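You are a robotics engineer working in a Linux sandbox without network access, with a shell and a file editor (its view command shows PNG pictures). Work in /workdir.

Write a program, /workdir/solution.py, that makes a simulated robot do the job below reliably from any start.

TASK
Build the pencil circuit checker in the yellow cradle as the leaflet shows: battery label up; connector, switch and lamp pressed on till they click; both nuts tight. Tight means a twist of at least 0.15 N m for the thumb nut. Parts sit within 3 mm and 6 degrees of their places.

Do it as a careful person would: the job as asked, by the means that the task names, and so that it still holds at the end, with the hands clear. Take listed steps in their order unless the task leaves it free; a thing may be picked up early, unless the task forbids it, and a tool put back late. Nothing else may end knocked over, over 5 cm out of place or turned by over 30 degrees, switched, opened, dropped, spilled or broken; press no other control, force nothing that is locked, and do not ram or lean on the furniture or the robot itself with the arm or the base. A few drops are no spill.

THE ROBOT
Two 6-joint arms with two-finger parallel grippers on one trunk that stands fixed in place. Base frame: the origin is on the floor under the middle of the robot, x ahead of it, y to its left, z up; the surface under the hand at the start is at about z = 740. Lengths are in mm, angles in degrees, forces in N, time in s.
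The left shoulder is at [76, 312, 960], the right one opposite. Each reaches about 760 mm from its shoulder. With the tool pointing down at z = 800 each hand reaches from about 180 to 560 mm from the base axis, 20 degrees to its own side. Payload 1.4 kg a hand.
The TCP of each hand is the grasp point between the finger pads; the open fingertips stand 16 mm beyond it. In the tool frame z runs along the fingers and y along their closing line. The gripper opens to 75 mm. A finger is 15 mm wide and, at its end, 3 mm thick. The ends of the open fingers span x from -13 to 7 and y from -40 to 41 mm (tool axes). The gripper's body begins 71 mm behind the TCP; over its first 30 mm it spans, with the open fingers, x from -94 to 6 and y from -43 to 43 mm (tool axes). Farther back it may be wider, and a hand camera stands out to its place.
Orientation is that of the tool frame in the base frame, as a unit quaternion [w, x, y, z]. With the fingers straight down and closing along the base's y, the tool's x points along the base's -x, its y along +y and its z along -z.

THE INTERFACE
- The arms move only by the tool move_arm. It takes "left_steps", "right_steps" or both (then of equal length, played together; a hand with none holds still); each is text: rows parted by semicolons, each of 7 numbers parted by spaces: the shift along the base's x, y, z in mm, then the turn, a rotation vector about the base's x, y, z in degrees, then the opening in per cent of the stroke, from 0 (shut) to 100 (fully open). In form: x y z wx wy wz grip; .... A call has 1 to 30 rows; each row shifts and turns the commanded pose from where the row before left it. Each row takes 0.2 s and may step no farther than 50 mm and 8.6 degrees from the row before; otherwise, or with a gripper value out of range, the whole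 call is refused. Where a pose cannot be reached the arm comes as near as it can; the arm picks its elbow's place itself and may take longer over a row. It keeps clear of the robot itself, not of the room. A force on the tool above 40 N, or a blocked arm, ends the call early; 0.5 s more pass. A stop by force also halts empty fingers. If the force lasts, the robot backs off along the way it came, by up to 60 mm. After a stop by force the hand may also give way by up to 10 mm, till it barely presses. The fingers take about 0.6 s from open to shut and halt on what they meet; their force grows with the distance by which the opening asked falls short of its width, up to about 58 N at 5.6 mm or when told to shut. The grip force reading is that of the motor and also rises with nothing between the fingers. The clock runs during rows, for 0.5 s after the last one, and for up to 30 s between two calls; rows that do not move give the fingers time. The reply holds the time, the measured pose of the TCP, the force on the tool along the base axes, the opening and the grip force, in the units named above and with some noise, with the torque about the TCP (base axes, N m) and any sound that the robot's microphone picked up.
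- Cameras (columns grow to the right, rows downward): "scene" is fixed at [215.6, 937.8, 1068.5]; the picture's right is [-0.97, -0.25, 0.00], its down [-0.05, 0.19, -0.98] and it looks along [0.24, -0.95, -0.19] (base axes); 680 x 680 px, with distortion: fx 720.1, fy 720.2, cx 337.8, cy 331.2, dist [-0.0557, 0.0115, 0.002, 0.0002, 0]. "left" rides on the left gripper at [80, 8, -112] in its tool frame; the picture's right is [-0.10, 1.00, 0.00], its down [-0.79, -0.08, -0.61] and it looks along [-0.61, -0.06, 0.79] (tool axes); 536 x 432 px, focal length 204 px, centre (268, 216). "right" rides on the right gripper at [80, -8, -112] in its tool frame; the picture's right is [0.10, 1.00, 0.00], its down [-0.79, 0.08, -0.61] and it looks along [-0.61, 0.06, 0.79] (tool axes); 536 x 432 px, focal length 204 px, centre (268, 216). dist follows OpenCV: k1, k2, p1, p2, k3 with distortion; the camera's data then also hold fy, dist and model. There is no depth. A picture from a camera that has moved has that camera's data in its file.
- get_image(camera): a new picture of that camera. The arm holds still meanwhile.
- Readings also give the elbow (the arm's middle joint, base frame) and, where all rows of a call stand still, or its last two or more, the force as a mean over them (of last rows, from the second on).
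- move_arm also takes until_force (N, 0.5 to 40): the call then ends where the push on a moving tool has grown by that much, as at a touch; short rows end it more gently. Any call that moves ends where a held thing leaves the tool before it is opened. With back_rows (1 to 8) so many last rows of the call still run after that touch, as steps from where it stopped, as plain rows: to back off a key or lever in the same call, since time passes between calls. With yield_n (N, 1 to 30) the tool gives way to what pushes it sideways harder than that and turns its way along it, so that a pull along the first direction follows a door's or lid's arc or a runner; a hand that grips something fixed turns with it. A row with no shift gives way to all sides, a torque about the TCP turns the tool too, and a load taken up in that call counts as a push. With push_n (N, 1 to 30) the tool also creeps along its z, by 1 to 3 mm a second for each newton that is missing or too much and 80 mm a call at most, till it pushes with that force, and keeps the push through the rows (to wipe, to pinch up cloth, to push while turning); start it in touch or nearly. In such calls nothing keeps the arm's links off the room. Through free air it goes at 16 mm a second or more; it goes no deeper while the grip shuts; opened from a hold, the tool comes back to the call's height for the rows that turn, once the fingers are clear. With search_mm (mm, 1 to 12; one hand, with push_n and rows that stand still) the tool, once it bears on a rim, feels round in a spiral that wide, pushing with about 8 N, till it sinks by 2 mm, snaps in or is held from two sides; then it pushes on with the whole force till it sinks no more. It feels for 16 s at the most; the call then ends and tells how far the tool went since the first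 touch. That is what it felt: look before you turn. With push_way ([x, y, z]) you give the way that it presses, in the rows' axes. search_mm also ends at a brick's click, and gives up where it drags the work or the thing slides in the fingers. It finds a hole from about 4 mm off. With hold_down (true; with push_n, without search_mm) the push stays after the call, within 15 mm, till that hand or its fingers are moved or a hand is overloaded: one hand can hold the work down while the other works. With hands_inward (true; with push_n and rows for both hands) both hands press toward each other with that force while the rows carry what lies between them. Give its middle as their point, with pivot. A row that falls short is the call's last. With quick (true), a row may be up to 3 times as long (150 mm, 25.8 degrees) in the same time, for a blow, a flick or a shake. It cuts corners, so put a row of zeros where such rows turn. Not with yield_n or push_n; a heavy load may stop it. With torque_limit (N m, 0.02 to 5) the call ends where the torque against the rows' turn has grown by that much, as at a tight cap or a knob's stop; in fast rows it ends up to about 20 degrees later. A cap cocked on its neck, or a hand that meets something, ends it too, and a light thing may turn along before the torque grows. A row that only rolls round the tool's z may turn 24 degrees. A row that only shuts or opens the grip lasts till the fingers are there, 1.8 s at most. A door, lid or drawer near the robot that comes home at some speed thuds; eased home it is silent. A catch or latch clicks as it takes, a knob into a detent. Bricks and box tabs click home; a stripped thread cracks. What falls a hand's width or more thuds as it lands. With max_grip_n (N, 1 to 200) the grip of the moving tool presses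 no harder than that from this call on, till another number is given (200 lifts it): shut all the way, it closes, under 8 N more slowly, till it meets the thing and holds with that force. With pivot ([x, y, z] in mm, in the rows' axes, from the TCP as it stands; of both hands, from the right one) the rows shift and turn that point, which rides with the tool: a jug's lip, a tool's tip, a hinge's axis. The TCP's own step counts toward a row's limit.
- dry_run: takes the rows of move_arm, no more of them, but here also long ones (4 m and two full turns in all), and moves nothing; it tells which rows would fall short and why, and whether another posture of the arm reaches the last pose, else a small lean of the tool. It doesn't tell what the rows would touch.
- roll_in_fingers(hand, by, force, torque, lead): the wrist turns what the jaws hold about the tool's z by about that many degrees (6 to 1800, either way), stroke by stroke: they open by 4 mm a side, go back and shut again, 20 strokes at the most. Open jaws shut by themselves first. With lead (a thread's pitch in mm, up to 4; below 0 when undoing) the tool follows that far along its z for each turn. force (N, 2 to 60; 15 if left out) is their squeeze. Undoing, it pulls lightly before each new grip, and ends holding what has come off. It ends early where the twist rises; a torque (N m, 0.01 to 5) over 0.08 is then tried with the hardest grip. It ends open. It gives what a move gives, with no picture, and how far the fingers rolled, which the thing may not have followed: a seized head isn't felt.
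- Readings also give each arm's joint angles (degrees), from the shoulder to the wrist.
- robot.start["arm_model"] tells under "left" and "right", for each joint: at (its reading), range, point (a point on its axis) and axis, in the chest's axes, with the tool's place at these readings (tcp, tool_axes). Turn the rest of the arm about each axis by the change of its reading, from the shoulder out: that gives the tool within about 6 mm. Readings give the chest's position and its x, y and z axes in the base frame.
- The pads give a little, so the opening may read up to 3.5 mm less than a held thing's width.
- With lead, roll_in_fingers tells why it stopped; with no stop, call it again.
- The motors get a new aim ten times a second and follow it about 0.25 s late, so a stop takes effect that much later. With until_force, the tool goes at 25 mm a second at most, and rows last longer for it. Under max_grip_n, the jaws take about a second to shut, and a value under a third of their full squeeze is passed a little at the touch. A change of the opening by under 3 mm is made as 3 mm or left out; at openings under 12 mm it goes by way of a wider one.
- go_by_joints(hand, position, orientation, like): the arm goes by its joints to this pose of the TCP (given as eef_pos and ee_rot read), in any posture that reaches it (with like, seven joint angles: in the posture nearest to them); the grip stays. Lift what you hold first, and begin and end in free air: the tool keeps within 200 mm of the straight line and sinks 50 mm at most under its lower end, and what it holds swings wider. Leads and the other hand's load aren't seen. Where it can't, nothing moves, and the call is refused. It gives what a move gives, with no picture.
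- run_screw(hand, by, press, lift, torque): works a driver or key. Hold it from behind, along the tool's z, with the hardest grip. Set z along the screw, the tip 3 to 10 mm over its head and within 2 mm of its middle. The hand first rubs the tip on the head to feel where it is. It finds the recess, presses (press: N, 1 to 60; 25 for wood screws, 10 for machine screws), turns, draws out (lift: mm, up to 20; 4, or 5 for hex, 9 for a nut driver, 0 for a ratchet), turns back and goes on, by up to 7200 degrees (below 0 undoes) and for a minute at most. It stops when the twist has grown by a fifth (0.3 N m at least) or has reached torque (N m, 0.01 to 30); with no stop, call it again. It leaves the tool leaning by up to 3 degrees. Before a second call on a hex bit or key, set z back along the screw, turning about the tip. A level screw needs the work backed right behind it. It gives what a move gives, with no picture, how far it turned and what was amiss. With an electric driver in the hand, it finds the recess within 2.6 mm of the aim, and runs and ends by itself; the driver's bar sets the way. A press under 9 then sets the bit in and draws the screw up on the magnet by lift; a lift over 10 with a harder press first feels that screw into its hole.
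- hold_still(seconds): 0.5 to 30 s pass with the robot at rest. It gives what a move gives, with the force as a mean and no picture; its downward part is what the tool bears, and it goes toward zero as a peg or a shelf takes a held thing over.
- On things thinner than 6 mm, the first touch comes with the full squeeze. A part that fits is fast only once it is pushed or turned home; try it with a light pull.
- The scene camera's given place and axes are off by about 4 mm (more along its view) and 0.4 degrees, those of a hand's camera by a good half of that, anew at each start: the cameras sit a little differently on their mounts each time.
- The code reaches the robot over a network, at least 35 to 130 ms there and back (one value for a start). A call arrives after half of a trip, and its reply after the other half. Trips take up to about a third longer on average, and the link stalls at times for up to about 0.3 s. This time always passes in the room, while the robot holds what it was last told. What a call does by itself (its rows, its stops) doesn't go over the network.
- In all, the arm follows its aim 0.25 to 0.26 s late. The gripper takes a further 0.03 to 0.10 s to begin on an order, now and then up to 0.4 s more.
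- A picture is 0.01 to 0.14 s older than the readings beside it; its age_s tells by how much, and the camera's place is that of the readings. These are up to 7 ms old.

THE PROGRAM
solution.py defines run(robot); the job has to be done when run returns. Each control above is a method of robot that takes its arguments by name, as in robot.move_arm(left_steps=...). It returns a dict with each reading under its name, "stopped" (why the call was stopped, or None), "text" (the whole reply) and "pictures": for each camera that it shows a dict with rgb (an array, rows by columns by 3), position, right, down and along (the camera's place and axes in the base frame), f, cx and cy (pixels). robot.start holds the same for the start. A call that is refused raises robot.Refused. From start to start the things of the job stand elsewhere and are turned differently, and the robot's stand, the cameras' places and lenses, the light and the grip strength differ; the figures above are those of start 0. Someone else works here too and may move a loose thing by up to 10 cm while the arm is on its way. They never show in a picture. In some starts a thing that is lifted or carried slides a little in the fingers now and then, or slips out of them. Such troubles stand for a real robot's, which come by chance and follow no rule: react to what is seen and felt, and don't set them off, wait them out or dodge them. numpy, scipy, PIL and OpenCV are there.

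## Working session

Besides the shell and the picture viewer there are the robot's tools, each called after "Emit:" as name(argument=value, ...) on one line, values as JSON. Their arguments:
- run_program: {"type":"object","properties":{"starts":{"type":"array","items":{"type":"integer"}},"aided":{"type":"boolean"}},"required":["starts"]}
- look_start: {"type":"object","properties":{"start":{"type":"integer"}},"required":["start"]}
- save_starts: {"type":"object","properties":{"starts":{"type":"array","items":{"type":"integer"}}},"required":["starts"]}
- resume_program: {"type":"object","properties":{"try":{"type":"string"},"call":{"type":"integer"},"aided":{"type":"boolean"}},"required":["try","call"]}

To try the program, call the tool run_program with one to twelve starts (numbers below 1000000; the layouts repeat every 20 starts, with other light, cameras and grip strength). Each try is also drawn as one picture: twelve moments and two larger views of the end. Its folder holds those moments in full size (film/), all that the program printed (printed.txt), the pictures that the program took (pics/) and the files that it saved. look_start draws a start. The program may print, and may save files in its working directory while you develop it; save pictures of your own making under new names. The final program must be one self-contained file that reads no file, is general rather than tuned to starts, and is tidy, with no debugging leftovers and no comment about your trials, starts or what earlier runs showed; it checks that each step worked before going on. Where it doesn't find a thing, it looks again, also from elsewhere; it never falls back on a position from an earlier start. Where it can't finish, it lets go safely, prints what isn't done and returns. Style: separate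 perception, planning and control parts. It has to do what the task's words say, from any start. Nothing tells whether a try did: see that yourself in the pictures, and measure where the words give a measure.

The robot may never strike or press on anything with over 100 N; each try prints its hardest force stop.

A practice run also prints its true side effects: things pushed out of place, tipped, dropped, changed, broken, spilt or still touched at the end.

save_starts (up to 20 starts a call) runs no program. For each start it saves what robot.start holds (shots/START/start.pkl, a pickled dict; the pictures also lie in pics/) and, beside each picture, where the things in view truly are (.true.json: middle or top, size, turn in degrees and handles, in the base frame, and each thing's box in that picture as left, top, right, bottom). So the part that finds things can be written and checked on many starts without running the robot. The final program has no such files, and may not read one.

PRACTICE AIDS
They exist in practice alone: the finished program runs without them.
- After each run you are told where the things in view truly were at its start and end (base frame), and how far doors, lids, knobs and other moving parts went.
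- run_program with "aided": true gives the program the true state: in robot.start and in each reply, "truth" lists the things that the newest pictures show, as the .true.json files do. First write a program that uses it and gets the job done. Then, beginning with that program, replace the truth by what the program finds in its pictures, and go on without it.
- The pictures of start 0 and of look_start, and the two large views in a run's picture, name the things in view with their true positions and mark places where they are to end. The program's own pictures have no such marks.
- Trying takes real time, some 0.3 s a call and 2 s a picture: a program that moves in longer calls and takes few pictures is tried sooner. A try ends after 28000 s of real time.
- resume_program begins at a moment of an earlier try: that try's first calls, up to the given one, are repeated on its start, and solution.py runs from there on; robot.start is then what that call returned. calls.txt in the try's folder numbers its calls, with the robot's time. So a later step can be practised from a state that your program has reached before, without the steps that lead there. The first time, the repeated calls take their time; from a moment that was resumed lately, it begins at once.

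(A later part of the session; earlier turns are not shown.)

```bash
cd /workdir && ls && ls runs | tail -15 && wc -l src/* && cat src/i_job.py
```

```text
__pycache__
build.sh
dev
final.sh
pics
runs
shots
solution.py
src
start0
tab.py
tr.sh
trace.txt
v
028_start316
028_start317
028_start318
029_start303
029_start320
029_start321
029_start323
029_start326
029_start327
029_start328
029_start331
029_start332
029_start334
029_start337
029_start339
   142 src/a_geom.py
   199 src/b_models.py
   173 src/c_view.py
   168 src/d_mat.py
   279 src/e_find.py
   105 src/e_world.py
   139 src/f_arm.py
   324 src/g_plan.py
   219 src/h_hand.py
   591 src/i_job.py
  2339 total

# ======================================================================================
# Control: looking around
# ======================================================================================


class Scout:
    """Takes the hands' cameras to where they can see, and keeps the bench up to date."""

    def __init__(self, hands, bench, planner):
        self.hands, self.bench, self.planner = hands, bench, planner

    def look_at(self, place, distance, swings=(0,), hands=None):
        """Views of a place from so many degrees round it, as far as a hand can get them."""
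        views = []
        for swing in swings:
            if vantage := self.planner.vantage(np.array(place, float), distance, swing, hands):
                hand, tool = vantage
                hand.travel(tool, FULL_OPENING)
                views.append(hand.look())
        return views

    def glimpses(self, pictures):
        """Rough places of the cradle in the base frame: from the pictures at hand, then from new ones."""
        def sight(picture):
            return sight_cradle(View(picture), TABLE_IN_BASE - TABLE_LEVEL)

        yield max((sight(pictures[hand.side]) for hand in self.hands), key=lambda sighting: sighting[1])[0]
        yield sight(pictures["scene"])[0]
        for hand in self.hands:
            hand.travel(hand.calibration.base @ pointing_down((380, 0, 980), 0, 20))
            yield sight(hand.photograph())[0]

    def get_bearings(self, hand, middle):
        """Tries to tie a hand's readings to the mat, given roughly where the cradle is in the base frame."""
        for back, height in ((50, 105), (80, 130), (20, 90)):
            hand.calibration = Calibration(hand.kinematics, pose(CRADLE_MIDDLE - middle))
            hand.tool = hand.calibration.true_pose(hand.angles)
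            hand.travel(self.planner.lookout(hand, back, height), FULL_OPENING)
            shots = [(hand.photograph(), hand.opening)]
            hand.set_opening(30)
            shots.append((hand.photograph(), hand.opening))
            hand.mount = measure_mount(shots, nominal_mount(hand.side))
            view = View(shots[0][0], hand.tool @ hand.mount)
            register(view)
            view.screens = gripper_bodies(view.camera @ inv(hand.mount), FULL_OPENING)
            miscount = cradle_shift(view) if view.registered else None
            note('bearings', hand.side, view.registered, miscount, hand.mount[:3, 3], hand.angles)  #D
            if miscount is not None:
                hand.tool = shifted(view.camera, -miscount) @ inv(hand.mount)
                hand.calibration.learn(hand.angles, hand.tool)
                self.bench.base = hand.calibration.stand
                return True
        return False

    def sweep(self, hand, swing=0):
        """Views of the half of the board on a hand's side."""
        side, views = np.sign(hand.shoulder[1]), []
        for x, y in ((-70, 30), (-70, 160), (-70, 280), (85, 280), (85, 160), (85, 30)):
            with contextlib.suppress(Trouble):
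                views += self.look_at((x, side * y, 0), 225, [swing], [hand])
        return views

    def survey(self, pictures):
        """Finds the mat with each hand, and the parts on it."""
        middles, views = self.glimpses(pictures), []
        for hand in reversed(self.hands):
            for middle in middles:
                with contextlib.suppress(Trouble):
                    if middle is not None and self.get_bearings(hand, middle):
                        break
            else:
                raise Trouble("the cradle and the mat could not be made out")
            known = np.r_[apply(inv(self.bench.base), CRADLE_MIDDLE)[:2], middle[2]]
            middles = itertools.chain([known], self.glimpses(pictures))
            views += self.sweep(hand)
        self.bench.discover(views, 1.05)

    def examine(self, thing):
        """Finds a doubtful thing anew from close by."""
        if views := self.look_at(thing.place, 170, (35, 0, -35)):
            self.bench.forget(thing)
            self.bench.discover(views, 0.9, leaning=True, hints=[thing])
        confirmed = {other for other in self.bench.loose if norm(other.place - thing.place) < 20}
        self.bench.doubtful -= confirmed
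        self.bench.examined |= confirmed
        if not confirmed:
            self.bench.mirages.append(thing)

    def search(self, kind):
        """Looks for a missing part: where it was last seen first, then all over the board."""
        def found(views, leaning):
            self.bench.discover(views, 0.9 if leaning else 1.05, leaning)
            return any(thing.kind is kind for thing in self.bench.loose)

        for swing in (30, -30):
            place = self.bench.last_seen.get(kind)
            if place is not None and found(self.look_at(place * (1, 1, 0), 210, (swing, 0, -swing)), True):
                return
            for hand in sorted(self.hands, key=lambda hand: hand.parked):
                if found(self.sweep(hand, swing), swing < 0):
                    return
        self.bench.mirages.clear()
        raise Trouble(f"no {kind.name} is to be found")

    def look_at_cradle(self, swing):
        """Views of the cradle, which set a hand right that has lost count of the mat's squares."""
        views = self.look_at(CRADLE_MIDDLE, 180, [swing])
        if views and np.any(miscount := cradle_shift(views[0])):
            hand = next(hand for hand in self.hands if not hand.parked)
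            hand.calibration.origin = shifted(hand.calibration.origin, -miscount)
            hand.tool = shifted(hand.tool, -miscount)
            note('  RECOUNT', miscount)  #D
            return [hand.look()]
        return views

    def inspect(self):
        """Strikes off the fitted parts that two looks at the cradle do not show."""
        gone = self.bench.fitted
        for swing in (0, 40):
            gone = self.bench.vanished(gone, self.look_at_cradle(swing)) if gone else []
        for thing in gone:
            self.bench.forget(thing)


# ======================================================================================
# Control: handling the parts
# ======================================================================================

TIGHT = 0.35            # N m, by the motors' reading
RUNNING_GRIP = 12.0     # N; a nut that has come home slips in so light a grip
SNAPPING_GRIP = 45.0
PINCH_OPENING = 65.0    # just fits between the cradle's posts, which guide the fingers
SNAPPED_SPAN = 57.2     # the opening with battery and connector home in that grip
FULL_GRIP = 200.0
NUT_OPENING = 33.0
FREE_IN_JAWS = np.array([1, 0, 1, 0, 1, 0])     # the shifts and turns that closing jaws do not set right
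PINS_IN = 3.0           # a plug that is less than this above its place sticks in its holes
PINS_OUT = ((12.5, 5.7), (20, PINS_IN))         # one that stays so far above it under such a push is beside them


class Fitter:
    """The skills of a hand, each guided by its camera."""

    def __init__(self, bench, planner):
        self.bench, self.planner = bench, planner

    def recheck(self, thing, view, least_merit):
        """Brings a loose thing's pose up to date; it is trouble if it is not where it was."""
        _, colouring, support, seen = rated(thing, [view], self.bench.scenery(thing))
        note('   recheck', step_between(thing.frame, seen.frame)[[0, 1, 5]], '%.2f %.2f' % (support, colouring))  #D
        if colouring + support < least_merit:
            self.bench.forget(thing)
            raise Trouble(f"the {thing.kind.name} is not where it was")
        thing.frame = seen.frame

    def reach_round(self, hand, thing, grip):
        """Brings the open fingers down round a loose thing."""
        for attempt in range(6):
            hand.move(thing.frame @ grip.tool, touching=True)
            self.recheck(thing, hand.look(), 0.6)
            miss = step_between(hand.tool, thing.frame @ grip.tool)
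            note('   at grip', miss)  #D
            if norm(miss[:3] @ hand.tool[:3, :3] * (1, 0.7, 1)) < 1.3 + 0.3 * attempt:
                return
            if miss[2] < (-4.5 if attempt else -7.5):
                break
            hand.aim = moved(hand.aim, -0.6 * miss)
        self.bench.doubtful.add(thing)
        raise Trouble(f"the fingers do not get down round the {thing.kind.name}")

    def pick(self, thing, transfer):
        hand, grip = transfer.hand, transfer.grip
        thing.frame = transfer.source
        above = corners_of([thing.body])[:, 2].max() - thing.place[2] + 9
        hand.travel(raised(thing.frame @ grip.tool, above + 18), transfer.opening)
        view = hand.look()
        self.recheck(thing, view, 0.9)
        if self.bench.belies(view, thing):
            raise Trouble(f"the {thing.kind.name} lies otherwise than it seemed")
        hand.approach(raised(thing.frame @ grip.tool, above))
        self.recheck(thing, hand.look(), 0.75)
        self.reach_round(hand, thing, grip)
        self.bench.forget(thing)
        between_jaws = inv(hand.tool) @ thing.frame
        hand.set_opening(max(grip.width - 8, 0), pace=3, max_grip_n=FULL_GRIP)
        if not hand.spans(grip.width):
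            crosswise = Thing(thing.kind, moved(thing.frame, np.array([0, 0, 0, 0, 0, 90])))
            if hand.spans(np.ptp(corners_of([crosswise.body]) @ (thing.frame @ grip.tool)[:3, 1])):
                self.bench.loose.append(crosswise)
                self.bench.examined.add(crosswise)
            raise Trouble(f"the fingers missed the {thing.kind.name}")
        self.measure_hold(hand, thing, grip, between_jaws)

    def measure_hold(self, hand, thing, grip, between_jaws):
        """Finds a thing in the closed jaws.  If the arm gave as they shut, it may have stayed or gone along."""
        view, bodies, freedom, fits = hand.look(), self.bench.scenery(), sliding(3, twist_in_jaws(thing.kind)), []
        for held, doubt in ((inv(hand.tool) @ thing.frame, 0.0), (between_jaws, 0.03)):
            askew = step_between(inv(grip.tool), held)
            squared = Thing(thing.kind, hand.tool @ moved(inv(grip.tool), askew * FREE_IN_JAWS))
            seen, support = refine(squared, [view], bodies, freedom)
            fits.append((support - doubt - 0.04 * norm(seen.place - squared.place), support, seen))
            note('   hold', askew[:3], '%.2f %.2f' % (support, fits[-1][0]), seen.place)  #D
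        _, support, seen = max(fits, key=lambda fit: fit[0])
        for jump in (2, 4):
            sprung = Thing(thing.kind, shifted(seen.frame, -jump * view.camera[:3, 1]))
            if refine(sprung, [view], bodies, freedom)[1] > max(1.7 * support, 0.3):
                raise Trouble(f"the {thing.kind.name} has jumped in the closing jaws")
        if thing.kind is PENCIL:
            seen = flush(seen, view, bodies)
        hand.held = Thing(thing.kind, inv(hand.tool) @ seen.frame)
        note('   gripped', step_between(inv(grip.tool), hand.held.frame), 'before', askew)  #D

    def watch(self, hand, seat=None):
        """The pose of the held thing, or of the empty tool, from a new picture.  A seat is measured too."""
        view = hand.look()
        if not hand.held:
            return hand.tool
        thing = Thing(hand.held.kind, hand.load)
        seen = refine_held(thing, view, self.bench.scenery(), hand.tool[:3, :3])
        slide = step_between(thing.frame, seen.frame)
        note('   watch', seen.place, 'in hand', slide)  #D
        if slide[2] > -1.2 and norm(slide[:3]) < 2.5 and norm(slide[3:]) < 2:
            seen.frame = moved(thing.frame, slide * (0.3, 0.3, 0.15, 0.3, 0.3, 0.3))
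        hand.held.frame = inv(hand.tool) @ seen.frame
        if seat:
            others = self.bench.things(seat) + [seen.body]
            found = refine(seat, [view], others, sliding(0.3, 1.2), reaches=(2, 1.5))[0]
            seat.frame = moved(seat.frame, 0.6 * step_between(seat.frame, found.frame))
            note('   seat', found.place, '%.2f' % yaw_of(found.frame))  #D
        return seen.frame

    def carry(self, hand, target, seat=None):
        hand.travel(hand.placing(target))
        self.watch(hand, seat)
        self.bench.base = hand.calibration.stand

    def line_up(self, hand, seat, place):
        """Brings the held thing, in free air, to a pose in the frame of its seat."""
        for attempt in range(5):
            hand.approach(hand.placing(seat.frame @ place), 0.5 if attempt else 0.8)
            miss = step_between(self.watch(hand, seat), seat.frame @ place)
            note('   line up', miss)  #D
            if norm(miss[:2]) < 0.45 + 0.1 * attempt and abs(miss[2]) < 1.5 and norm(miss[3:]) < 1.5:
                return
        if norm(miss[:2]) > 3 or abs(miss[2]) > 6:
            raise Trouble("the hand does not come to rest where it should")

    def sink(self, hand, target, height, lead, lag):
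        """Lowers the held thing to a pose from so far above it, aiming off by a lead against its drift.

        Returns None, or the height at which it stuck, having stayed behind by more than the lag.
        """
        bias, corners = np.r_[lead, 0, 0, 0], hand.held.kind.corners if hand.held else np.zeros((1, 3))
        for level in np.linspace(height, -1, int((height + 1) / 5.5) + 2)[1:]:
            wanted = raised(target, level)
            for lower in (functools.partial(hand.move, pace=3.0, touching=True), hand.tap):
                lower(hand.placing(moved(wanted, bias)))
                seen = self.watch(hand)
                miss, above = step_between(seen, wanted), apply(seen - wanted, corners)[:, 2].max()
                note('   lowered', '%.1f' % level, miss, '%.1f' % above)  #D
                if above < lag:
                    break
            if above >= lag or norm(miss[:2]) > 5:
                return max(level + above, 0.0)
            bias += 0.4 * miss * (1, 1, 0, 1, 1, 1)
        return None if norm(miss[:2]) < 1.4 or (hand.held and hand.held.kind in ON_STUDS) else 0.0

    def insert(self, hand, seat, place, entry, tries=10, finish=lambda: True):
        """Lowers the held thing to a pose on its seat and finishes there; when either fails, it lifts and gropes."""
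        snags, lead = [], np.zeros(3)
        while len(snags) < tries:
            spot = shifted(place, likeliest_shift(apply(seat.frame, place[:3, 3]), snags) @ seat.frame[:3, :3])
            aim = shifted(spot, lead @ seat.frame[:3, :3])
            if snags:
                hand.move(hand.placing(raised(seat.frame @ aim, entry + 3)), touching=True)
            self.line_up(hand, seat, raised(aim, entry + 2.5))
            stuck = self.sink(hand, seat.frame @ spot, entry + 2.5, lead, min(3.2 + 0.2 * len(snags), 4.4))
            if stuck is None and finish():
                return
            entry = entry if stuck is None else stuck
            snags.append(hand.load[:3, 3])
            lead = np.clip(lead + 0.5 * (apply(seat.frame, spot[:3, 3]) - snags[-1]), -2, 2) * (1, 1, 0)
            note('  CAUGHT at', stuck and round(stuck, 1), 'spot', (spot - place)[:2, 3], 'landed', (snags[-1] - apply(seat.frame, place[:3, 3]))[:2], 'lead', lead[:2])  #D
        raise Snag("it keeps catching on the way down")

    def press(self, hand, goal, way, most):
        """Pushes the held thing toward its goal, harder and harder, and tells how far short of it it stays."""
        target, bias = hand.placing(goal), np.zeros(6)
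        for force in np.arange(2.5, most + 1, 2.5):
            home = hand.clicked
            hand.lean(moved(target, bias), force * way)
            sighted = hand.look().registered
            miss = step_between(hand.load, goal)
            note('   press', force, miss)  #D
            short = miss[:3] @ way
            blocked = any(force >= enough and short > gap for enough, gap in PINS_OUT)
            if home or blocked or (hand.held.kind is PENCIL and short < 0.5):
                break
            miss[:3] -= short * way
            bias += 0.6 * miss * sighted
        if hand.held.kind is not PENCIL:
            hand.move(shifted(target, way * ((hand.tool - target)[:3, 3] @ way)), touching=True)
            self.watch(hand)
        return short

    def let_go(self, hand):
        if hand.held:
            self.bench.last_seen[hand.held.kind] = hand.load[:3, 3]
        hand.release(self.planner.release_opening(hand) if hand.gripping else hand.asked_opening)
        hand.move(raised(hand.tool, 30))

    def lay_down(self, hand, destination):
        """Puts the held thing on the mat or on a rest."""
        rests = (rest for rest in self.bench.rests if norm((rest.place - destination[:3, 3])[:2]) < 12)
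        seat = next(rests, Thing(CRADLE, pose()))
        place = inv(seat.frame) @ destination
        self.carry(hand, raised(destination, 22))
        with contextlib.suppress(Snag):
            self.insert(hand, seat, place, 9, tries=3)
        self.let_go(hand)

    def fit(self, hand, step, turn):
        """Puts the held part, so turned, in its place, and sees that it has stayed there."""
        seat, part = step.seat, step.part
        goal = inv(seat.frame) @ pose(step.goal[:3, 3], turn)
        start, entry = shifted(goal, step.rest), step.entry - step.rest[2]

        def push_home():
            short = self.press(hand, seat.frame @ goal, -unit(step.rest), step.push) if step.push else 0.0
            return part.kind not in PLUGS or hand.clicked or short < PINS_IN

        self.carry(hand, raised(seat.frame @ start, entry + 12), seat)
        hand.clicked = False
        try:
            self.insert(hand, seat, start, entry, finish=push_home)
        except Trouble:
            if not (hand.gripping and step.admits(hand.load) and (hand.clicked or part.kind is NUT)):
                raise       # unless the part has taken hold, and would lift the cradle with it
        due = seat.frame @ (goal if step.push else start)
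        part.frame = pose((*hand.load[:2, 3], due[2, 3]), due[:3, :3])
        self.let_go(hand)
        view = hand.look()
        self.bench.fitted.append(part)
        for thing in [seat] * (seat.kind is BATTERY) + [part] * (part.kind not in (NUT, *PLUGS)):
            thing.frame = refine(thing, [view], self.bench.scenery(thing))[0].frame
        note('  FITTED', step.name, step_between(due, part.frame), hand.clicked)  #D
        snapped = hand.clicked and part.kind in (CONNECTOR, *PLUGS)
        if not snapped and (self.bench.vanished([part], [view]) or not step.admits(part.frame)):
            self.bench.forget(part)
            raise Trouble("it has not stayed in its place")
        step.fast = snapped

    def squeeze(self):
        """Presses battery and connector together between the fingers, and tells whether they went home."""
        cradle = self.bench.cradle
        pinch = self.planner.pinch(apply(cradle.frame, BETWEEN_POSTS))
        if not pinch:
            raise Trouble("no hand can squeeze it on")
        hand, tool = pinch
        hand.travel(raised(tool, 32), FULL_OPENING)
        hand.look()
        hand.set_opening(PINCH_OPENING)
        note('  pinch', hand.side, tool[:3, 2], tool[:3, 0])  #D
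        hand.clicked = False
        with contextlib.suppress(Trouble):
            self.insert(hand, cradle, inv(cradle.frame) @ tool, 13.5, tries=1)
            hand.send([STILL] * 4, 0, touching=True, max_grip_n=SNAPPING_GRIP)
        span = hand.opening
        hand.release(PINCH_OPENING - 3)
        hand.move(raised(hand.tool, 30))
        return hand.clicked or abs(span - SNAPPED_SPAN) < 0.7

    def square_up(self, step):
        """Takes the connector by its ends where it stands, and sets it against the terminals again."""
        step.part.frame = step.seat.frame @ CONNECTOR_AT_BATTERY
        if transfer := self.planner.straight_in(step.part, step):
            hand, grip, tool = transfer.hand, transfer.grip, transfer.source @ transfer.grip.tool
            hand.travel(raised(tool, 32), transfer.opening)
            hand.look()
            self.line_up(hand, step.seat, inv(step.seat.frame) @ raised(tool, 15))
            hand.move(tool, touching=True)
            hand.set_opening(grip.width - 8, pace=3, max_grip_n=FULL_GRIP)
            if hand.spans(grip.width):
                hand.held = Thing(CONNECTOR, inv(grip.tool))
                self.press(hand, step.goal, -unit(step.rest), step.push)
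            self.let_go(hand)

    def snap_on(self, step):
        """Gets the connector to click home by a squeeze, as the board would slide away from a push."""
        battery, connector = step.seat, step.part
        for attempt in range(5):
            if attempt:
                self.square_up(step)
            battery.frame = self.bench.cradle.frame @ BATTERY_AT_WALL
            if self.squeeze():
                connector.frame = battery.frame @ CONNECTOR_ON_BATTERY
                return
        self.bench.reject(connector)
        raise Trouble("it does not click home")

    def straddle(self, hand, nut, grip):
        """Centres the open fingers on a nut on its stud, and measures how high it sits."""
        for _ in range(3):
            seen = refine(nut, [hand.look()], self.bench.scenery(nut), np.eye(6)[:, 2:3] * 2)[0]
            nut.frame = moved(nut.frame, 0.6 * step_between(nut.frame, seen.frame))
            miss = step_between(hand.tool, pose(nut.place) @ grip)
            note('   straddle %.1f' % seen.place[2], miss)  #D
            if norm(miss[:3]) < 2.0:
                return
            hand.move(pose(nut.place) @ grip, heed=0.5)

    @staticmethod
    def spin(hand, path):
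        """Runs a nut down in a light grip, and tells whether it met resistance."""
        hand.send([STILL] * 2, 0, touching=True, max_grip_n=RUNNING_GRIP)
        if hand.opening < NUT_OPENING / 2:
            hand.release(NUT_OPENING)
            raise Trouble("the fingers miss it")
        return hand.move(*path, turn=25.5, quick=True, touching=True, torque_limit=0.1)

    @staticmethod
    def wrench(hand, path):
        """Turns a nut bit by bit in a hard grip, and tells whether it got tight."""
        hand.send([STILL] * 2, 0, touching=True, max_grip_n=FULL_GRIP)
        twists = [0.0, 0.0]
        for tool in path:
            hand.move(tool, touching=True)
            twists.append(hand.torque[2])
            if np.mean(twists[-3:]) > TIGHT:
                return True
        return False

    def tighten(self, nut, goal):
        """Screws a nut down its stud, stroke by stroke, till it is tight."""
        nut.frame = pose((*goal[:2, 3], nut.place[2]))
        strokes = self.planner.strokes(nut)
        if not strokes:
            raise Trouble("no hand can turn it")
        hand, grip, sweep = strokes
        pace = min(24.0, 3.5 / max(norm(grip[:2, 2]), 0.01))
        angles = np.linspace(0, sweep, int(sweep / pace) + 2)
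        note('  strokes', hand.side, grip[:3, 2], sweep)  #D

        def at(angle, lead=THREAD_PITCH):
            return raised(pose(nut.place, (0, 0, -angle)), -lead * angle / 360) @ grip

        hand.travel(raised(at(0), 18), NUT_OPENING)
        hand.look()
        hand.move(at(0))
        home = False
        for _ in range(int(3600 / sweep)):
            self.straddle(hand, nut, grip)
            if home and self.wrench(hand, map(at, np.arange(3, min(sweep, 75), 3))):
                hand.release(NUT_OPENING)
                hand.move(raised(hand.tool, 25))
                return
            home = not home and self.spin(hand, map(at, angles[1:])) and nut.place[2] < goal[2, 3] + 2.5
            reached = np.argmin([norm(rot_vector(inv(at(angle)) @ hand.tool)) for angle in angles])
            nut.frame = raised(nut.frame, -THREAD_PITCH * angles[reached] / 360)
            hand.release(NUT_OPENING)
            hand.move(*(at(angle, 0) for angle in angles[reached::-1]), turn=25.5, quick=True, heed=0.5)
        raise Trouble("it does not get tight")


# ======================================================================================
# Control: the job
# ======================================================================================

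MOST_EFFORTS = 12


class Job:
    def __init__(self, robot):
        self.hands = left, right = Hand(robot, "left"), Hand(robot, "right")
        left.partner, right.partner = right, left
        self.bench = Bench()
        self.planner = Planner(self.hands, self.bench)
        self.scout = Scout(self.hands, self.bench, self.planner)
        self.fitter = Fitter(self.bench, self.planner)
        self.steps = leaflet(self.bench.cradle)
        self.transfer = None

    def undone(self):
        return [step for step in self.steps
                if step.part not in self.bench.fitted or (step.part.kind in (CONNECTOR, NUT) and not step.fast)]

    def carry_out(self, thing, transfer, step):
        """Takes a part, and fits it or lays it down to be taken anew."""
        self.transfer = transfer
        self.fitter.pick(thing, transfer)
        if transfer.final:
            self.fitter.fit(transfer.hand, step, transfer.destination[:3, :3])
        else:
            self.fitter.lay_down(transfer.hand, transfer.destination)
            self.bench.discover(self.scout.look_at(transfer.destination[:3, 3], 190, hands=[transfer.hand]), 1.05)

    def adopt(self, thing, step):
        """Counts a part as fitted that has been found lying in its place."""
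        self.bench.forget(thing)
        self.bench.fitted.append(step.part)
        step.part.frame, step.fast = thing.frame, False

    def clear_room(self):
        """Moves the parts away that the pencils would come to lie over."""
        room = Obstacles([(PENCIL_ROOM, self.bench.cradle.frame)])

        def in_the_way(thing):
            return thing.kind is not PENCIL and thing in self.bench.loose and room.clearance([thing.body], 1) < 1

        for thing in filter(in_the_way, list(self.bench.doubtful)):
            self.scout.examine(thing)
        for thing in filter(in_the_way, list(self.bench.loose)):
            step = next(step for step in self.undone() if step.part.kind is thing.kind)
            if transfer := self.planner.by_way_of_mat(thing, step):
                self.carry_out(thing, transfer, step)

    def fetch(self, step):
        """Does the next thing that brings a step's part nearer to its place."""
        kind = step.part.kind
        if kind is PENCIL:
            self.clear_room()
        if not any(thing.kind is kind for thing in self.bench.loose):
            self.scout.search(kind)
        things = [thing for thing in self.bench.loose if thing.kind is kind]
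        for plan, thing in itertools.product((self.planner.straight_in, self.planner.by_way_of_mat), things):
            if thing in self.bench.doubtful:
                return self.scout.examine(thing)
            if kind not in PLUGS and thing is not self.bench.misfit and step.admits(thing.frame):
                return self.adopt(thing, step)
            if transfer := plan(thing, step):
                return self.carry_out(thing, transfer, step)
        for thing in things:
            self.bench.distrust(thing)
        raise Trouble("no hand can take it")

    def advance(self, step):
        if step.part not in self.bench.fitted:
            return self.fetch(step)
        if step.part.kind is NUT:
            self.fitter.tighten(step.part, step.goal)
        else:
            self.fitter.snap_on(step)
        step.fast = True

    def recover(self):
        """Frees the working hand, putting back what it still holds, and sees what is left in the cradle."""
        for hand in self.hands:
            if not hand.parked:
                hand.failures.append(hand.tool)
            for place in [self.planner.refuge(hand), self.transfer.source] if hand.held else []:
                with contextlib.suppress(Trouble):
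                    if place is not None and hand.held and hand.gripping:
                        self.fitter.lay_down(hand, place)
            if hand.held or hand.touching:
                with contextlib.suppress(Trouble):
                    self.fitter.let_go(hand)
        with contextlib.suppress(Trouble):
            self.scout.inspect()

    def build(self):
        efforts = collections.Counter()
        while undone := self.undone():
            step = undone[0]
            efforts[step] += 1
            if efforts[step] > MOST_EFFORTS:
                raise Trouble(f"the {step.name} could not be fitted")
            note('STEP', step.name)  #D
            try:
                self.advance(step)
                if not self.undone():
                    self.scout.inspect()
            except Trouble as trouble:
                print(f"{step.name}: {trouble}")
                self.recover()

    def withdraw(self):
        for hand in self.hands:
            with contextlib.suppress(Trouble):
                hand.park()


def run(robot):
    job = Job(robot)
    try:
        job.scout.survey(robot.start["pictures"])
        job.build()
        print("The circuit checker is built.")
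    except Trouble as trouble:
        print(f"Stopped: {trouble}.  Not done:", ", ".join(step.name for step in job.undone()))
    job.withdraw()
```

```bash
cd /workdir && grep -n "STEP\|CAUGHT\|FITTED\|plan \|RECOUNT\|^[a-z]" runs/029_start326/trace.txt | cut -c1-200
```

```text
4:bearings right True [50.  0.  0.] [  77.7    -8.52 -108.54] [45.71 36.69 83.33 55.31 91.96 25.91]
20:bearings left True [0. 0. 0.] [  80.09    7.06 -114.85] [41.66 44.59 70.14 59.96 91.65 21.51]
51:STEP battery
52:  plan battery True 14.9 ('left', 'open 39/26', array([-1.85,  0.  , 14.08]), 'pick z,x', array([ 0.13, -0.  , -0.99]), array([-0.99,  0.  , -0.13]), 'put', array([-2.6,  0. , 13.7]), array([0., 0.
77:battery: stopped in row 16 (left hand): the held thing left the tool; the commanded pose is now the measured one
80:STEP battery
97:STEP battery
98:  plan battery True inf None
99:  plan battery False 72.3 ('left', 'open 61/48', array([ 1.4 , -8.98,  8.98]), 'pick z,x', array([-0.17, -0.69, -0.71]), array([ 0.17,  0.69, -0.71]), 'put', array([-110.  ,  -70.  ,   12.97]), arr
156:STEP battery
157:  plan battery True 16.4 ('right', 'open 39/26', array([-1.85,  0.  , 14.08]), 'pick z,x', array([-0.09,  0.09, -0.99]), array([ 0.7 , -0.7 , -0.13]), 'put', array([-2.6,  0. , 13.7]), array([0., 
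209:  FITTED battery [ 0.34  0.22  0.    0.    0.   -0.31] False
211:STEP connector
223:STEP connector
224:  plan connector True 19.2 ('left', 'open 39/26', array([-2.18,  0.  , 13.72]), 'pick z,x', array([ 0.26, -0.  , -0.97]), array([-0.97,  0.01, -0.26]), 'put', array([30.06,  0.02, 14.1 ]), array([
241:connector: stopped in row 13 (left hand): the held thing left the tool; the commanded pose is now the measured one
247:STEP connector
258:  plan connector True inf None
259:  plan connector False 72.3 ('left', 'open 39/26', array([11.58,  0.  ,  7.73]), 'pick z,x', array([ 0.04, -0.61, -0.79]), array([-0.05,  0.79, -0.61]), 'put', array([-70.  , 250.  ,   8.07]), arr
307:STEP connector
308:  plan connector True inf None
309:  plan connector False 126.0 ('left', 'open 39/26', array([  7.85,   0.  , -11.  ]), 'pick z,x', array([ 0.12,  0.49, -0.87]), array([-0.21, -0.84, -0.5 ]), 'put', array([-70.  , 250.  ,   6.63]),
361:STEP connector
362:  plan connector True inf None
363:  plan connector False 75.6 ('left', 'open 39/26', array([-13.6 ,   0.  ,   7.85]), 'pick z,x', array([ 0.24,  0.44, -0.87]), array([-0.42, -0.76, -0.5 ]), 'put', array([-70.  , 250.  ,   8.07]), 
380:connector: stopped in row 13 (left hand): the held thing left the tool; the commanded pose is now the measured one
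386:STEP connector
396:  plan connector True inf None
397:  plan connector False 73.5 ('left', 'open 39/26', array([13.08,  0.  ,  7.73]), 'pick z,x', array([-0.26, -0.55, -0.79]), array([-0.34, -0.72,  0.61]), 'put', array([-70.  , 250.  ,   8.07]), arr
456:STEP connector
457:  plan connector True 19.9 ('left', 'open 39/26', array([-2.18,  0.  , 13.72]), 'pick z,x', array([-0.06, -0.25, -0.97]), array([ 0.23,  0.94, -0.26]), 'put', array([30.06,  0.02, 14.1 ]), array([
474:connector: stopped in row 27 (left hand): the held thing left the tool; the commanded pose is now the measured one
480:STEP connector
489:  plan connector True inf None
490:  plan connector False 83.8 ('right', 'open 39/26', array([-13.6 ,   0.  ,   7.85]), 'pick z,x', array([ 0.19,  0.46, -0.87]), array([-0.33, -0.8 , -0.5 ]), 'put', array([-110.  ,  -70.  ,    8.07
517:connector: stopped in row 10 (right hand): the held thing left the tool; the commanded pose is now the measured one
523:STEP connector
533:  plan connector True 21.8 ('right', 'open 39/26', array([-2.18,  0.  , 13.72]), 'pick z,x', array([-0.13,  0.22, -0.97]), array([ 0.49, -0.83, -0.26]), 'put', array([30.06,  0.02, 14.1 ]), array(
595:  CAUGHT at 0.0 spot [0. 0.] landed [-2.98 -0.72] lead [1.49 0.36]
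602:connector: the arm does not reach
631:STEP battery
666:STEP battery
667:  plan battery True 26.4 ('right', 'open 39/26', array([-1.85,  0.  , 14.08]), 'pick z,x', array([ 0.11, -0.07, -0.99]), array([-0.86,  0.5 , -0.13]), 'put', array([-2.48, -0.03, 13.7 ]), array([0
727:  FITTED battery [ 0.14  0.2   0.    0.    0.   -0.29] False
729:STEP connector
730:  plan connector True 22.2 ('left', 'open 39/26', array([-1.85,  0.  , 14.08]), 'pick z,x', array([ 0.11, -0.06, -0.99]), array([-0.86,  0.49, -0.13]), 'put', array([29.37, -0.51, 14.1 ]), array([
735:connector: the connector is not where it was
739:STEP connector
791:STEP connector
```

```bash
cd /workdir && cat src/h_hand.py && cat build.sh final.sh
```

```text
# ======================================================================================
# Control: one hand
# ======================================================================================

TRAVEL_LEVEL = 58.0
JOINT_STIFFNESS = np.radians([150, 350, 300, 20, 14, 10]) * 1000     # N mm per degree
JOINT_SLACK = np.array([0.7, 0, 0, 0, 1.0, 1.0])                     # play and friction that no weight takes up
ROW_GRAIN = np.repeat([0.1, 0.01], 3)                                # the robot rounds its rows to this
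STILL = np.zeros(6)


class Trouble(Exception):
    """A step did not go as it should."""


class Slip(Trouble):
    """A thing has left the fingers."""


class Snag(Trouble):
    """A thing that is lowered has come to rest short of its place."""


class Hand:
    """Moves one arm in terms of the true pose of its tool, which it keeps track of.

    tool: the true pose.  reading: the pose that the motors tell, in the base frame.
    aim: the reading that the arm would settle at if nothing held it back.
    held: the thing in the fingers, in the tool's frame.
    clicked: whether a click has been heard since this was last cleared.
    failures: poses at which something has gone wrong.
    """

    def __init__(self, robot, side):
        self.robot, self.side = robot, side
        self.kinematics = Kinematics(robot.start, side)
        self.calibration = Calibration(self.kinematics, pose((0, 0, TABLE_LEVEL - TABLE_IN_BASE)))
        self.mount = nominal_mount(side)
        self.angles = np.zeros(6)
        self.held, self.touching, self.parked, self.clicked = None, False, False, False
        self.partner, self.failures = None, []
        self._read(robot.start)
        self.aim, self.asked_opening = self.reading, self.opening

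    def _listen(self, reply):
        self.clicked |= any(sound in str(reply.get("heard")) for sound in ("snap", "click"))

    def _read(self, reply):
        self.reply = reply
        self.opening = reply[self.side + "_gripper_width"]
        self.grip_force = reply[self.side + "_grip_force"]
        self.torque = np.array(reply[self.side + "_ft_torque"])
        self._listen(reply)
        turn = Rotation.from_quat(np.roll(reply[self.side + "_ee_rot"], -1)).as_matrix()
        self.reading = pose(reply[self.side + "_eef_pos"], turn)
        angles = self.kinematics.solve(self.reading)
        self.calibration.stir(angles - self.angles)
        self.angles, self.tool = angles, self.calibration.true_pose(angles)

    @property
    def shoulder(self):
        return apply(self.calibration.base, self.kinematics.points[0])

    @property
    def gripping(self):
        return self.opening > self.asked_opening + 2.5

    @property
    def load(self):
        """The pose of the held thing, or else of the tool itself."""
        return self.tool @ self.held.frame if self.held else self.tool

    def spans(self, width):
        """Whether the opening is that of a firm grip on something so wide."""
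        return -3.8 < self.opening - width < 1.5

    def spare(self, tools):
        return self.calibration.spare(tools)

    def placing(self, frame):
        """The tool's pose that gives the held thing, or else the tool itself, that pose."""
        return frame @ inv(self.held.frame) if self.held else frame

    def photograph(self):
        reply = self.robot.get_image(camera=self.side)
        self._listen(reply)
        return reply["pictures"][self.side]

    def look(self):
        """A view from the hand's camera, which also tells where the tool truly is."""
        view = View(self.photograph())
        view.camera = self.tool @ self.mount
        register(view)
        if view.registered:
            self.tool = view.camera @ inv(self.mount)
            if not self.touching:
                self.calibration.learn(self.angles, self.tool)
        view.screens = gripper_bodies(self.tool, self.opening)
        return view

    def send(self, steps, openings=None, touching=False, heed=1.0, **options):
        """Runs rows of steps in the base frame and tells whether a torque limit ended them.

        heed: the share of what a free arm ends off its aim that is taken to last, not to be chance.
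        """
        steps = np.diff(np.round(np.cumsum([STILL, *steps], axis=0) / ROW_GRAIN), axis=0) * ROW_GRAIN
        openings = np.clip(np.broadcast_to(self.asked_opening if openings is None else openings, len(steps)),
                           0, FULL_OPENING)
        rows = [" ".join(f"{value:.2f}" for value in (*step, 100 * opening / FULL_OPENING))
                for step, opening in zip(steps, openings)]
        for first in range(0, len(rows), 30):
            try:
                self._read(self.robot.move_arm(**{self.side + "_steps": "; ".join(rows[first:first + 30])}, **options))
            except self.robot.Refused as refusal:
                self.aim = self.reading
                raise Trouble(f"a move was refused: {refusal}") from refusal
            stopped = self.reply["stopped"] or next((key for key in self.reply if "out of reach" in key), None)
            if stopped:
                break
        aim = self.reading if stopped else functools.reduce(moved, steps, self.aim)
        self.aim = aim if touching else moved(aim, heed * step_between(aim, self.reading))
        self.asked_opening, self.touching = openings[-1], touching
        if stopped and not any(word in stopped for word in ("torque", "twist")):
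            raise (Slip if "left the tool" in stopped else Trouble)(stopped)
        return bool(stopped)

    def steps_through(self, postures, pace, turn=8.4):
        """The rows that lead through sets of joint angles."""
        postures = list(postures)
        if self.kinematics.spare(postures[-1]) < -5:
            raise Trouble("the arm does not reach")
        readings = [self.aim] + [self.kinematics.chain(self.kinematics.unstretched(angles))[0] for angles in postures]
        steps = []
        for before, after in zip(readings, readings[1:]):
            step = step_between(before, after)
            count = int(max(norm(step[:3]) / pace, norm(step[3:]) / turn)) + 1
            steps += [step / count] * count
        return steps

    def move(self, *tools, pace=8.0, turn=8.4, **options):
        """Goes through poses near by.  The robot also stops where a thing that was let go stays behind."""
        try:
            return self.send(self.steps_through(map(self.calibration.solve, tools), pace, turn) + [STILL], **options)
        except Slip:
            if self.held or self.gripping:
                raise
            return self.move(tools[-1], pace=pace, turn=turn, **options)

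    def approach(self, target, heed=1.0):
        """Comes down to a pose near by with a dying sway, which leaves the joints in the middle of their slack."""
        angles = self.calibration.solve(target)
        above = self.calibration.solve(raised(target, 8)) - angles
        heights, sways = (1, 1, 1, 1, 0.8, 0.6, 0.4, 0.2, 0, 0), (1, -0.75, 0.6, -0.48, 0.38, -0.3, 0.22, -0.1, 0, 0)
        self.send(self.steps_through(angles + np.outer(heights, above) + np.outer(sways, JOINT_SLACK), 20), heed=heed)

    def tap(self, target):
        """Dips below a pose and back, just far enough to overcome the friction in the joints."""
        depth = (norm((target[:3, 3] - self.shoulder)[:2]) / 280) ** 2
        self.move(raised(target, -depth), raised(target, -depth), target, touching=True)

    def travel(self, target, opening=None):
        """Sends the other hand out of the way and goes to a pose."""
        self.partner.park()
        self.parked = False
        self._fly(target, opening)

    def park(self):
        if not self.parked:
            self._fly(self.calibration.base @ pointing_down((260, 430 if self.side == "left" else -430, 960)), None)
            self.parked = True

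    def _fly(self, target, opening):
        """Goes up, across and down to a pose, and sets the opening once it is up.

        It is the wrist that goes straight across, so that the arm is never more stretched than at the ends.
        """
        swing, wrist = self.calibration.solve(target) - self.angles, self.kinematics.wrist
        way = apply(target - self.tool, wrist)
        bodies = [self.held.body] if self.held else gripper_bodies(pose(), FULL_OPENING)
        outline = np.vstack([GRIPPER_CORNERS, corners_of(bodies)])
        count = int(max(norm(way) / 30, np.abs(swing).max() / 5.5)) + 2
        path = []
        for share in (1 - np.cos(np.linspace(0, np.pi, count))) / 2:
            turn = self.calibration.true_pose(self.angles + share * swing)[:3, :3]
            waypoint = pose(apply(self.tool, wrist) + share * way - turn @ wrist, turn)
            path.append(raised(waypoint, max(0.0, TRAVEL_LEVEL - apply(waypoint, outline)[:, 2].min())))
        rise = path[0][2, 3] - self.tool[2, 3]
        ascent = [raised(self.tool, height) for height in (2, 6, 14, 26, 40) if height < rise] + path[:int(rise > 10)]
        descent = path[-1:] * int(path[-1][2, 3] > target[2, 3] + 5) + [target, target]
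        steps = self.steps_through(map(self.calibration.solve, ascent + path + descent), pace=48.0)
        openings = np.full(len(steps), self.asked_opening if opening is None else opening)
        openings[:len(ascent)] = self.asked_opening
        self.send(steps, openings)

    def set_opening(self, opening, pace=FULL_OPENING, **options):
        count = max(1, int(abs(opening - self.asked_opening) / pace))
        openings = np.r_[np.linspace(self.asked_opening, opening, count + 1)[1:], opening]
        self.send([STILL] * (count + 1), openings, self.touching, **options)

    def release(self, opening):
        """Opens the fingers: farther if they still squeeze something, less far if they wedge between things."""
        self.held, gripped = None, self.opening
        for wider in (opening, opening + 4, opening + 8):
            with contextlib.suppress(Slip):
                self.set_opening(wider)
                if self.opening < wider - 2.5:
                    self.set_opening(max(self.opening - 3, (gripped + self.opening) / 2))
                if self.grip_force < 3 or self.opening < wider - 1:
                    return

    def lean(self, target, force):
        """Winds up the soft joints so that the tool, held at a pose, pushes with a force."""
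        angles = self.calibration.solve(target)
        reading, points, axes = self.kinematics.chain(angles)
        tips = apply(reading, (0, 0, FINGER_TIP - 3))
        windup = np.cross(axes, tips - points) @ force / JOINT_STIFFNESS
        self.send(self.steps_through([angles + windup], 5.0) + [STILL] * 2, touching=True)

#!/bin/sh
# build.sh [extra files]: src + extras + dev hooks
cd /workdir; cat src/*.py "$@" dev/hook.py > solution.py; python3 -m py_compile solution.py
#!/bin/sh
# final.sh [out]: the sources without their development lines
cd /workdir; python3 - "$@" <<'P'
import glob,sys,ast,collections,re
parts=[''.join(l for l in open(f) if not l.rstrip().endswith('#D')).strip('\n') for f in sorted(glob.glob('src/*.py'))]
s='\n\n\n'.join(parts)+'\n'; out=(sys.argv[1:]+['solution.py'])[0]; open(out,'w').write(s)
T=ast.parse(s); print(len(s.split('\n')),'lines')
for i,l in enumerate(s.split('\n'),1):
    if len(l)>120: print('long',i,len(l),l.strip()[:70])
loads=collections.Counter(n.id for n in ast.walk(T) if isinstance(n,ast.Name) and isinstance(n.ctx,ast.Load))
attrs=collections.Counter(n.attr for n in ast.walk(T) if isinstance(n,ast.Attribute) and isinstance(n.ctx,ast.Load))
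import builtins
stores={n.id for n in ast.walk(T) if isinstance(n,ast.Name) and not isinstance(n.ctx,ast.Load)}|{n.name for n in ast.walk(T) if isinstance(n,(ast.FunctionDef,ast.ClassDef,ast.ExceptHandler))}|{n.arg for n in ast.walk(T) if isinstance(n,ast.arg)}|{(n.asname or n.name) for n in ast.walk(T) if isinstance(n,ast.alias)}
print('undefined',[n for n in loads if n not in stores and not hasattr(builtins,n)])
print('unused',[n for n in stores if n and not loads[n] and not attrs[n] and not n.startswith('_') and n!='run'])
print('unused attr',{n.attr for n in ast.walk(T) if isinstance(n,ast.Attribute) and isinstance(n.ctx,ast.Store) and not attrs[n.attr]})
for f in ast.walk(T):
    if isinstance(f,ast.FunctionDef):
        L={n.id for n in ast.walk(f) if isinstance(n,ast.Name) and isinstance(n.ctx,ast.Load)}
        S={n.id for n in ast.walk(f) if isinstance(n,ast.Name) and isinstance(n.ctx,ast.Store)}|{a.arg for a in f.args.args}
        if S-L-{'_'}: print('local',f.name,S-L-{'_'})
P
```

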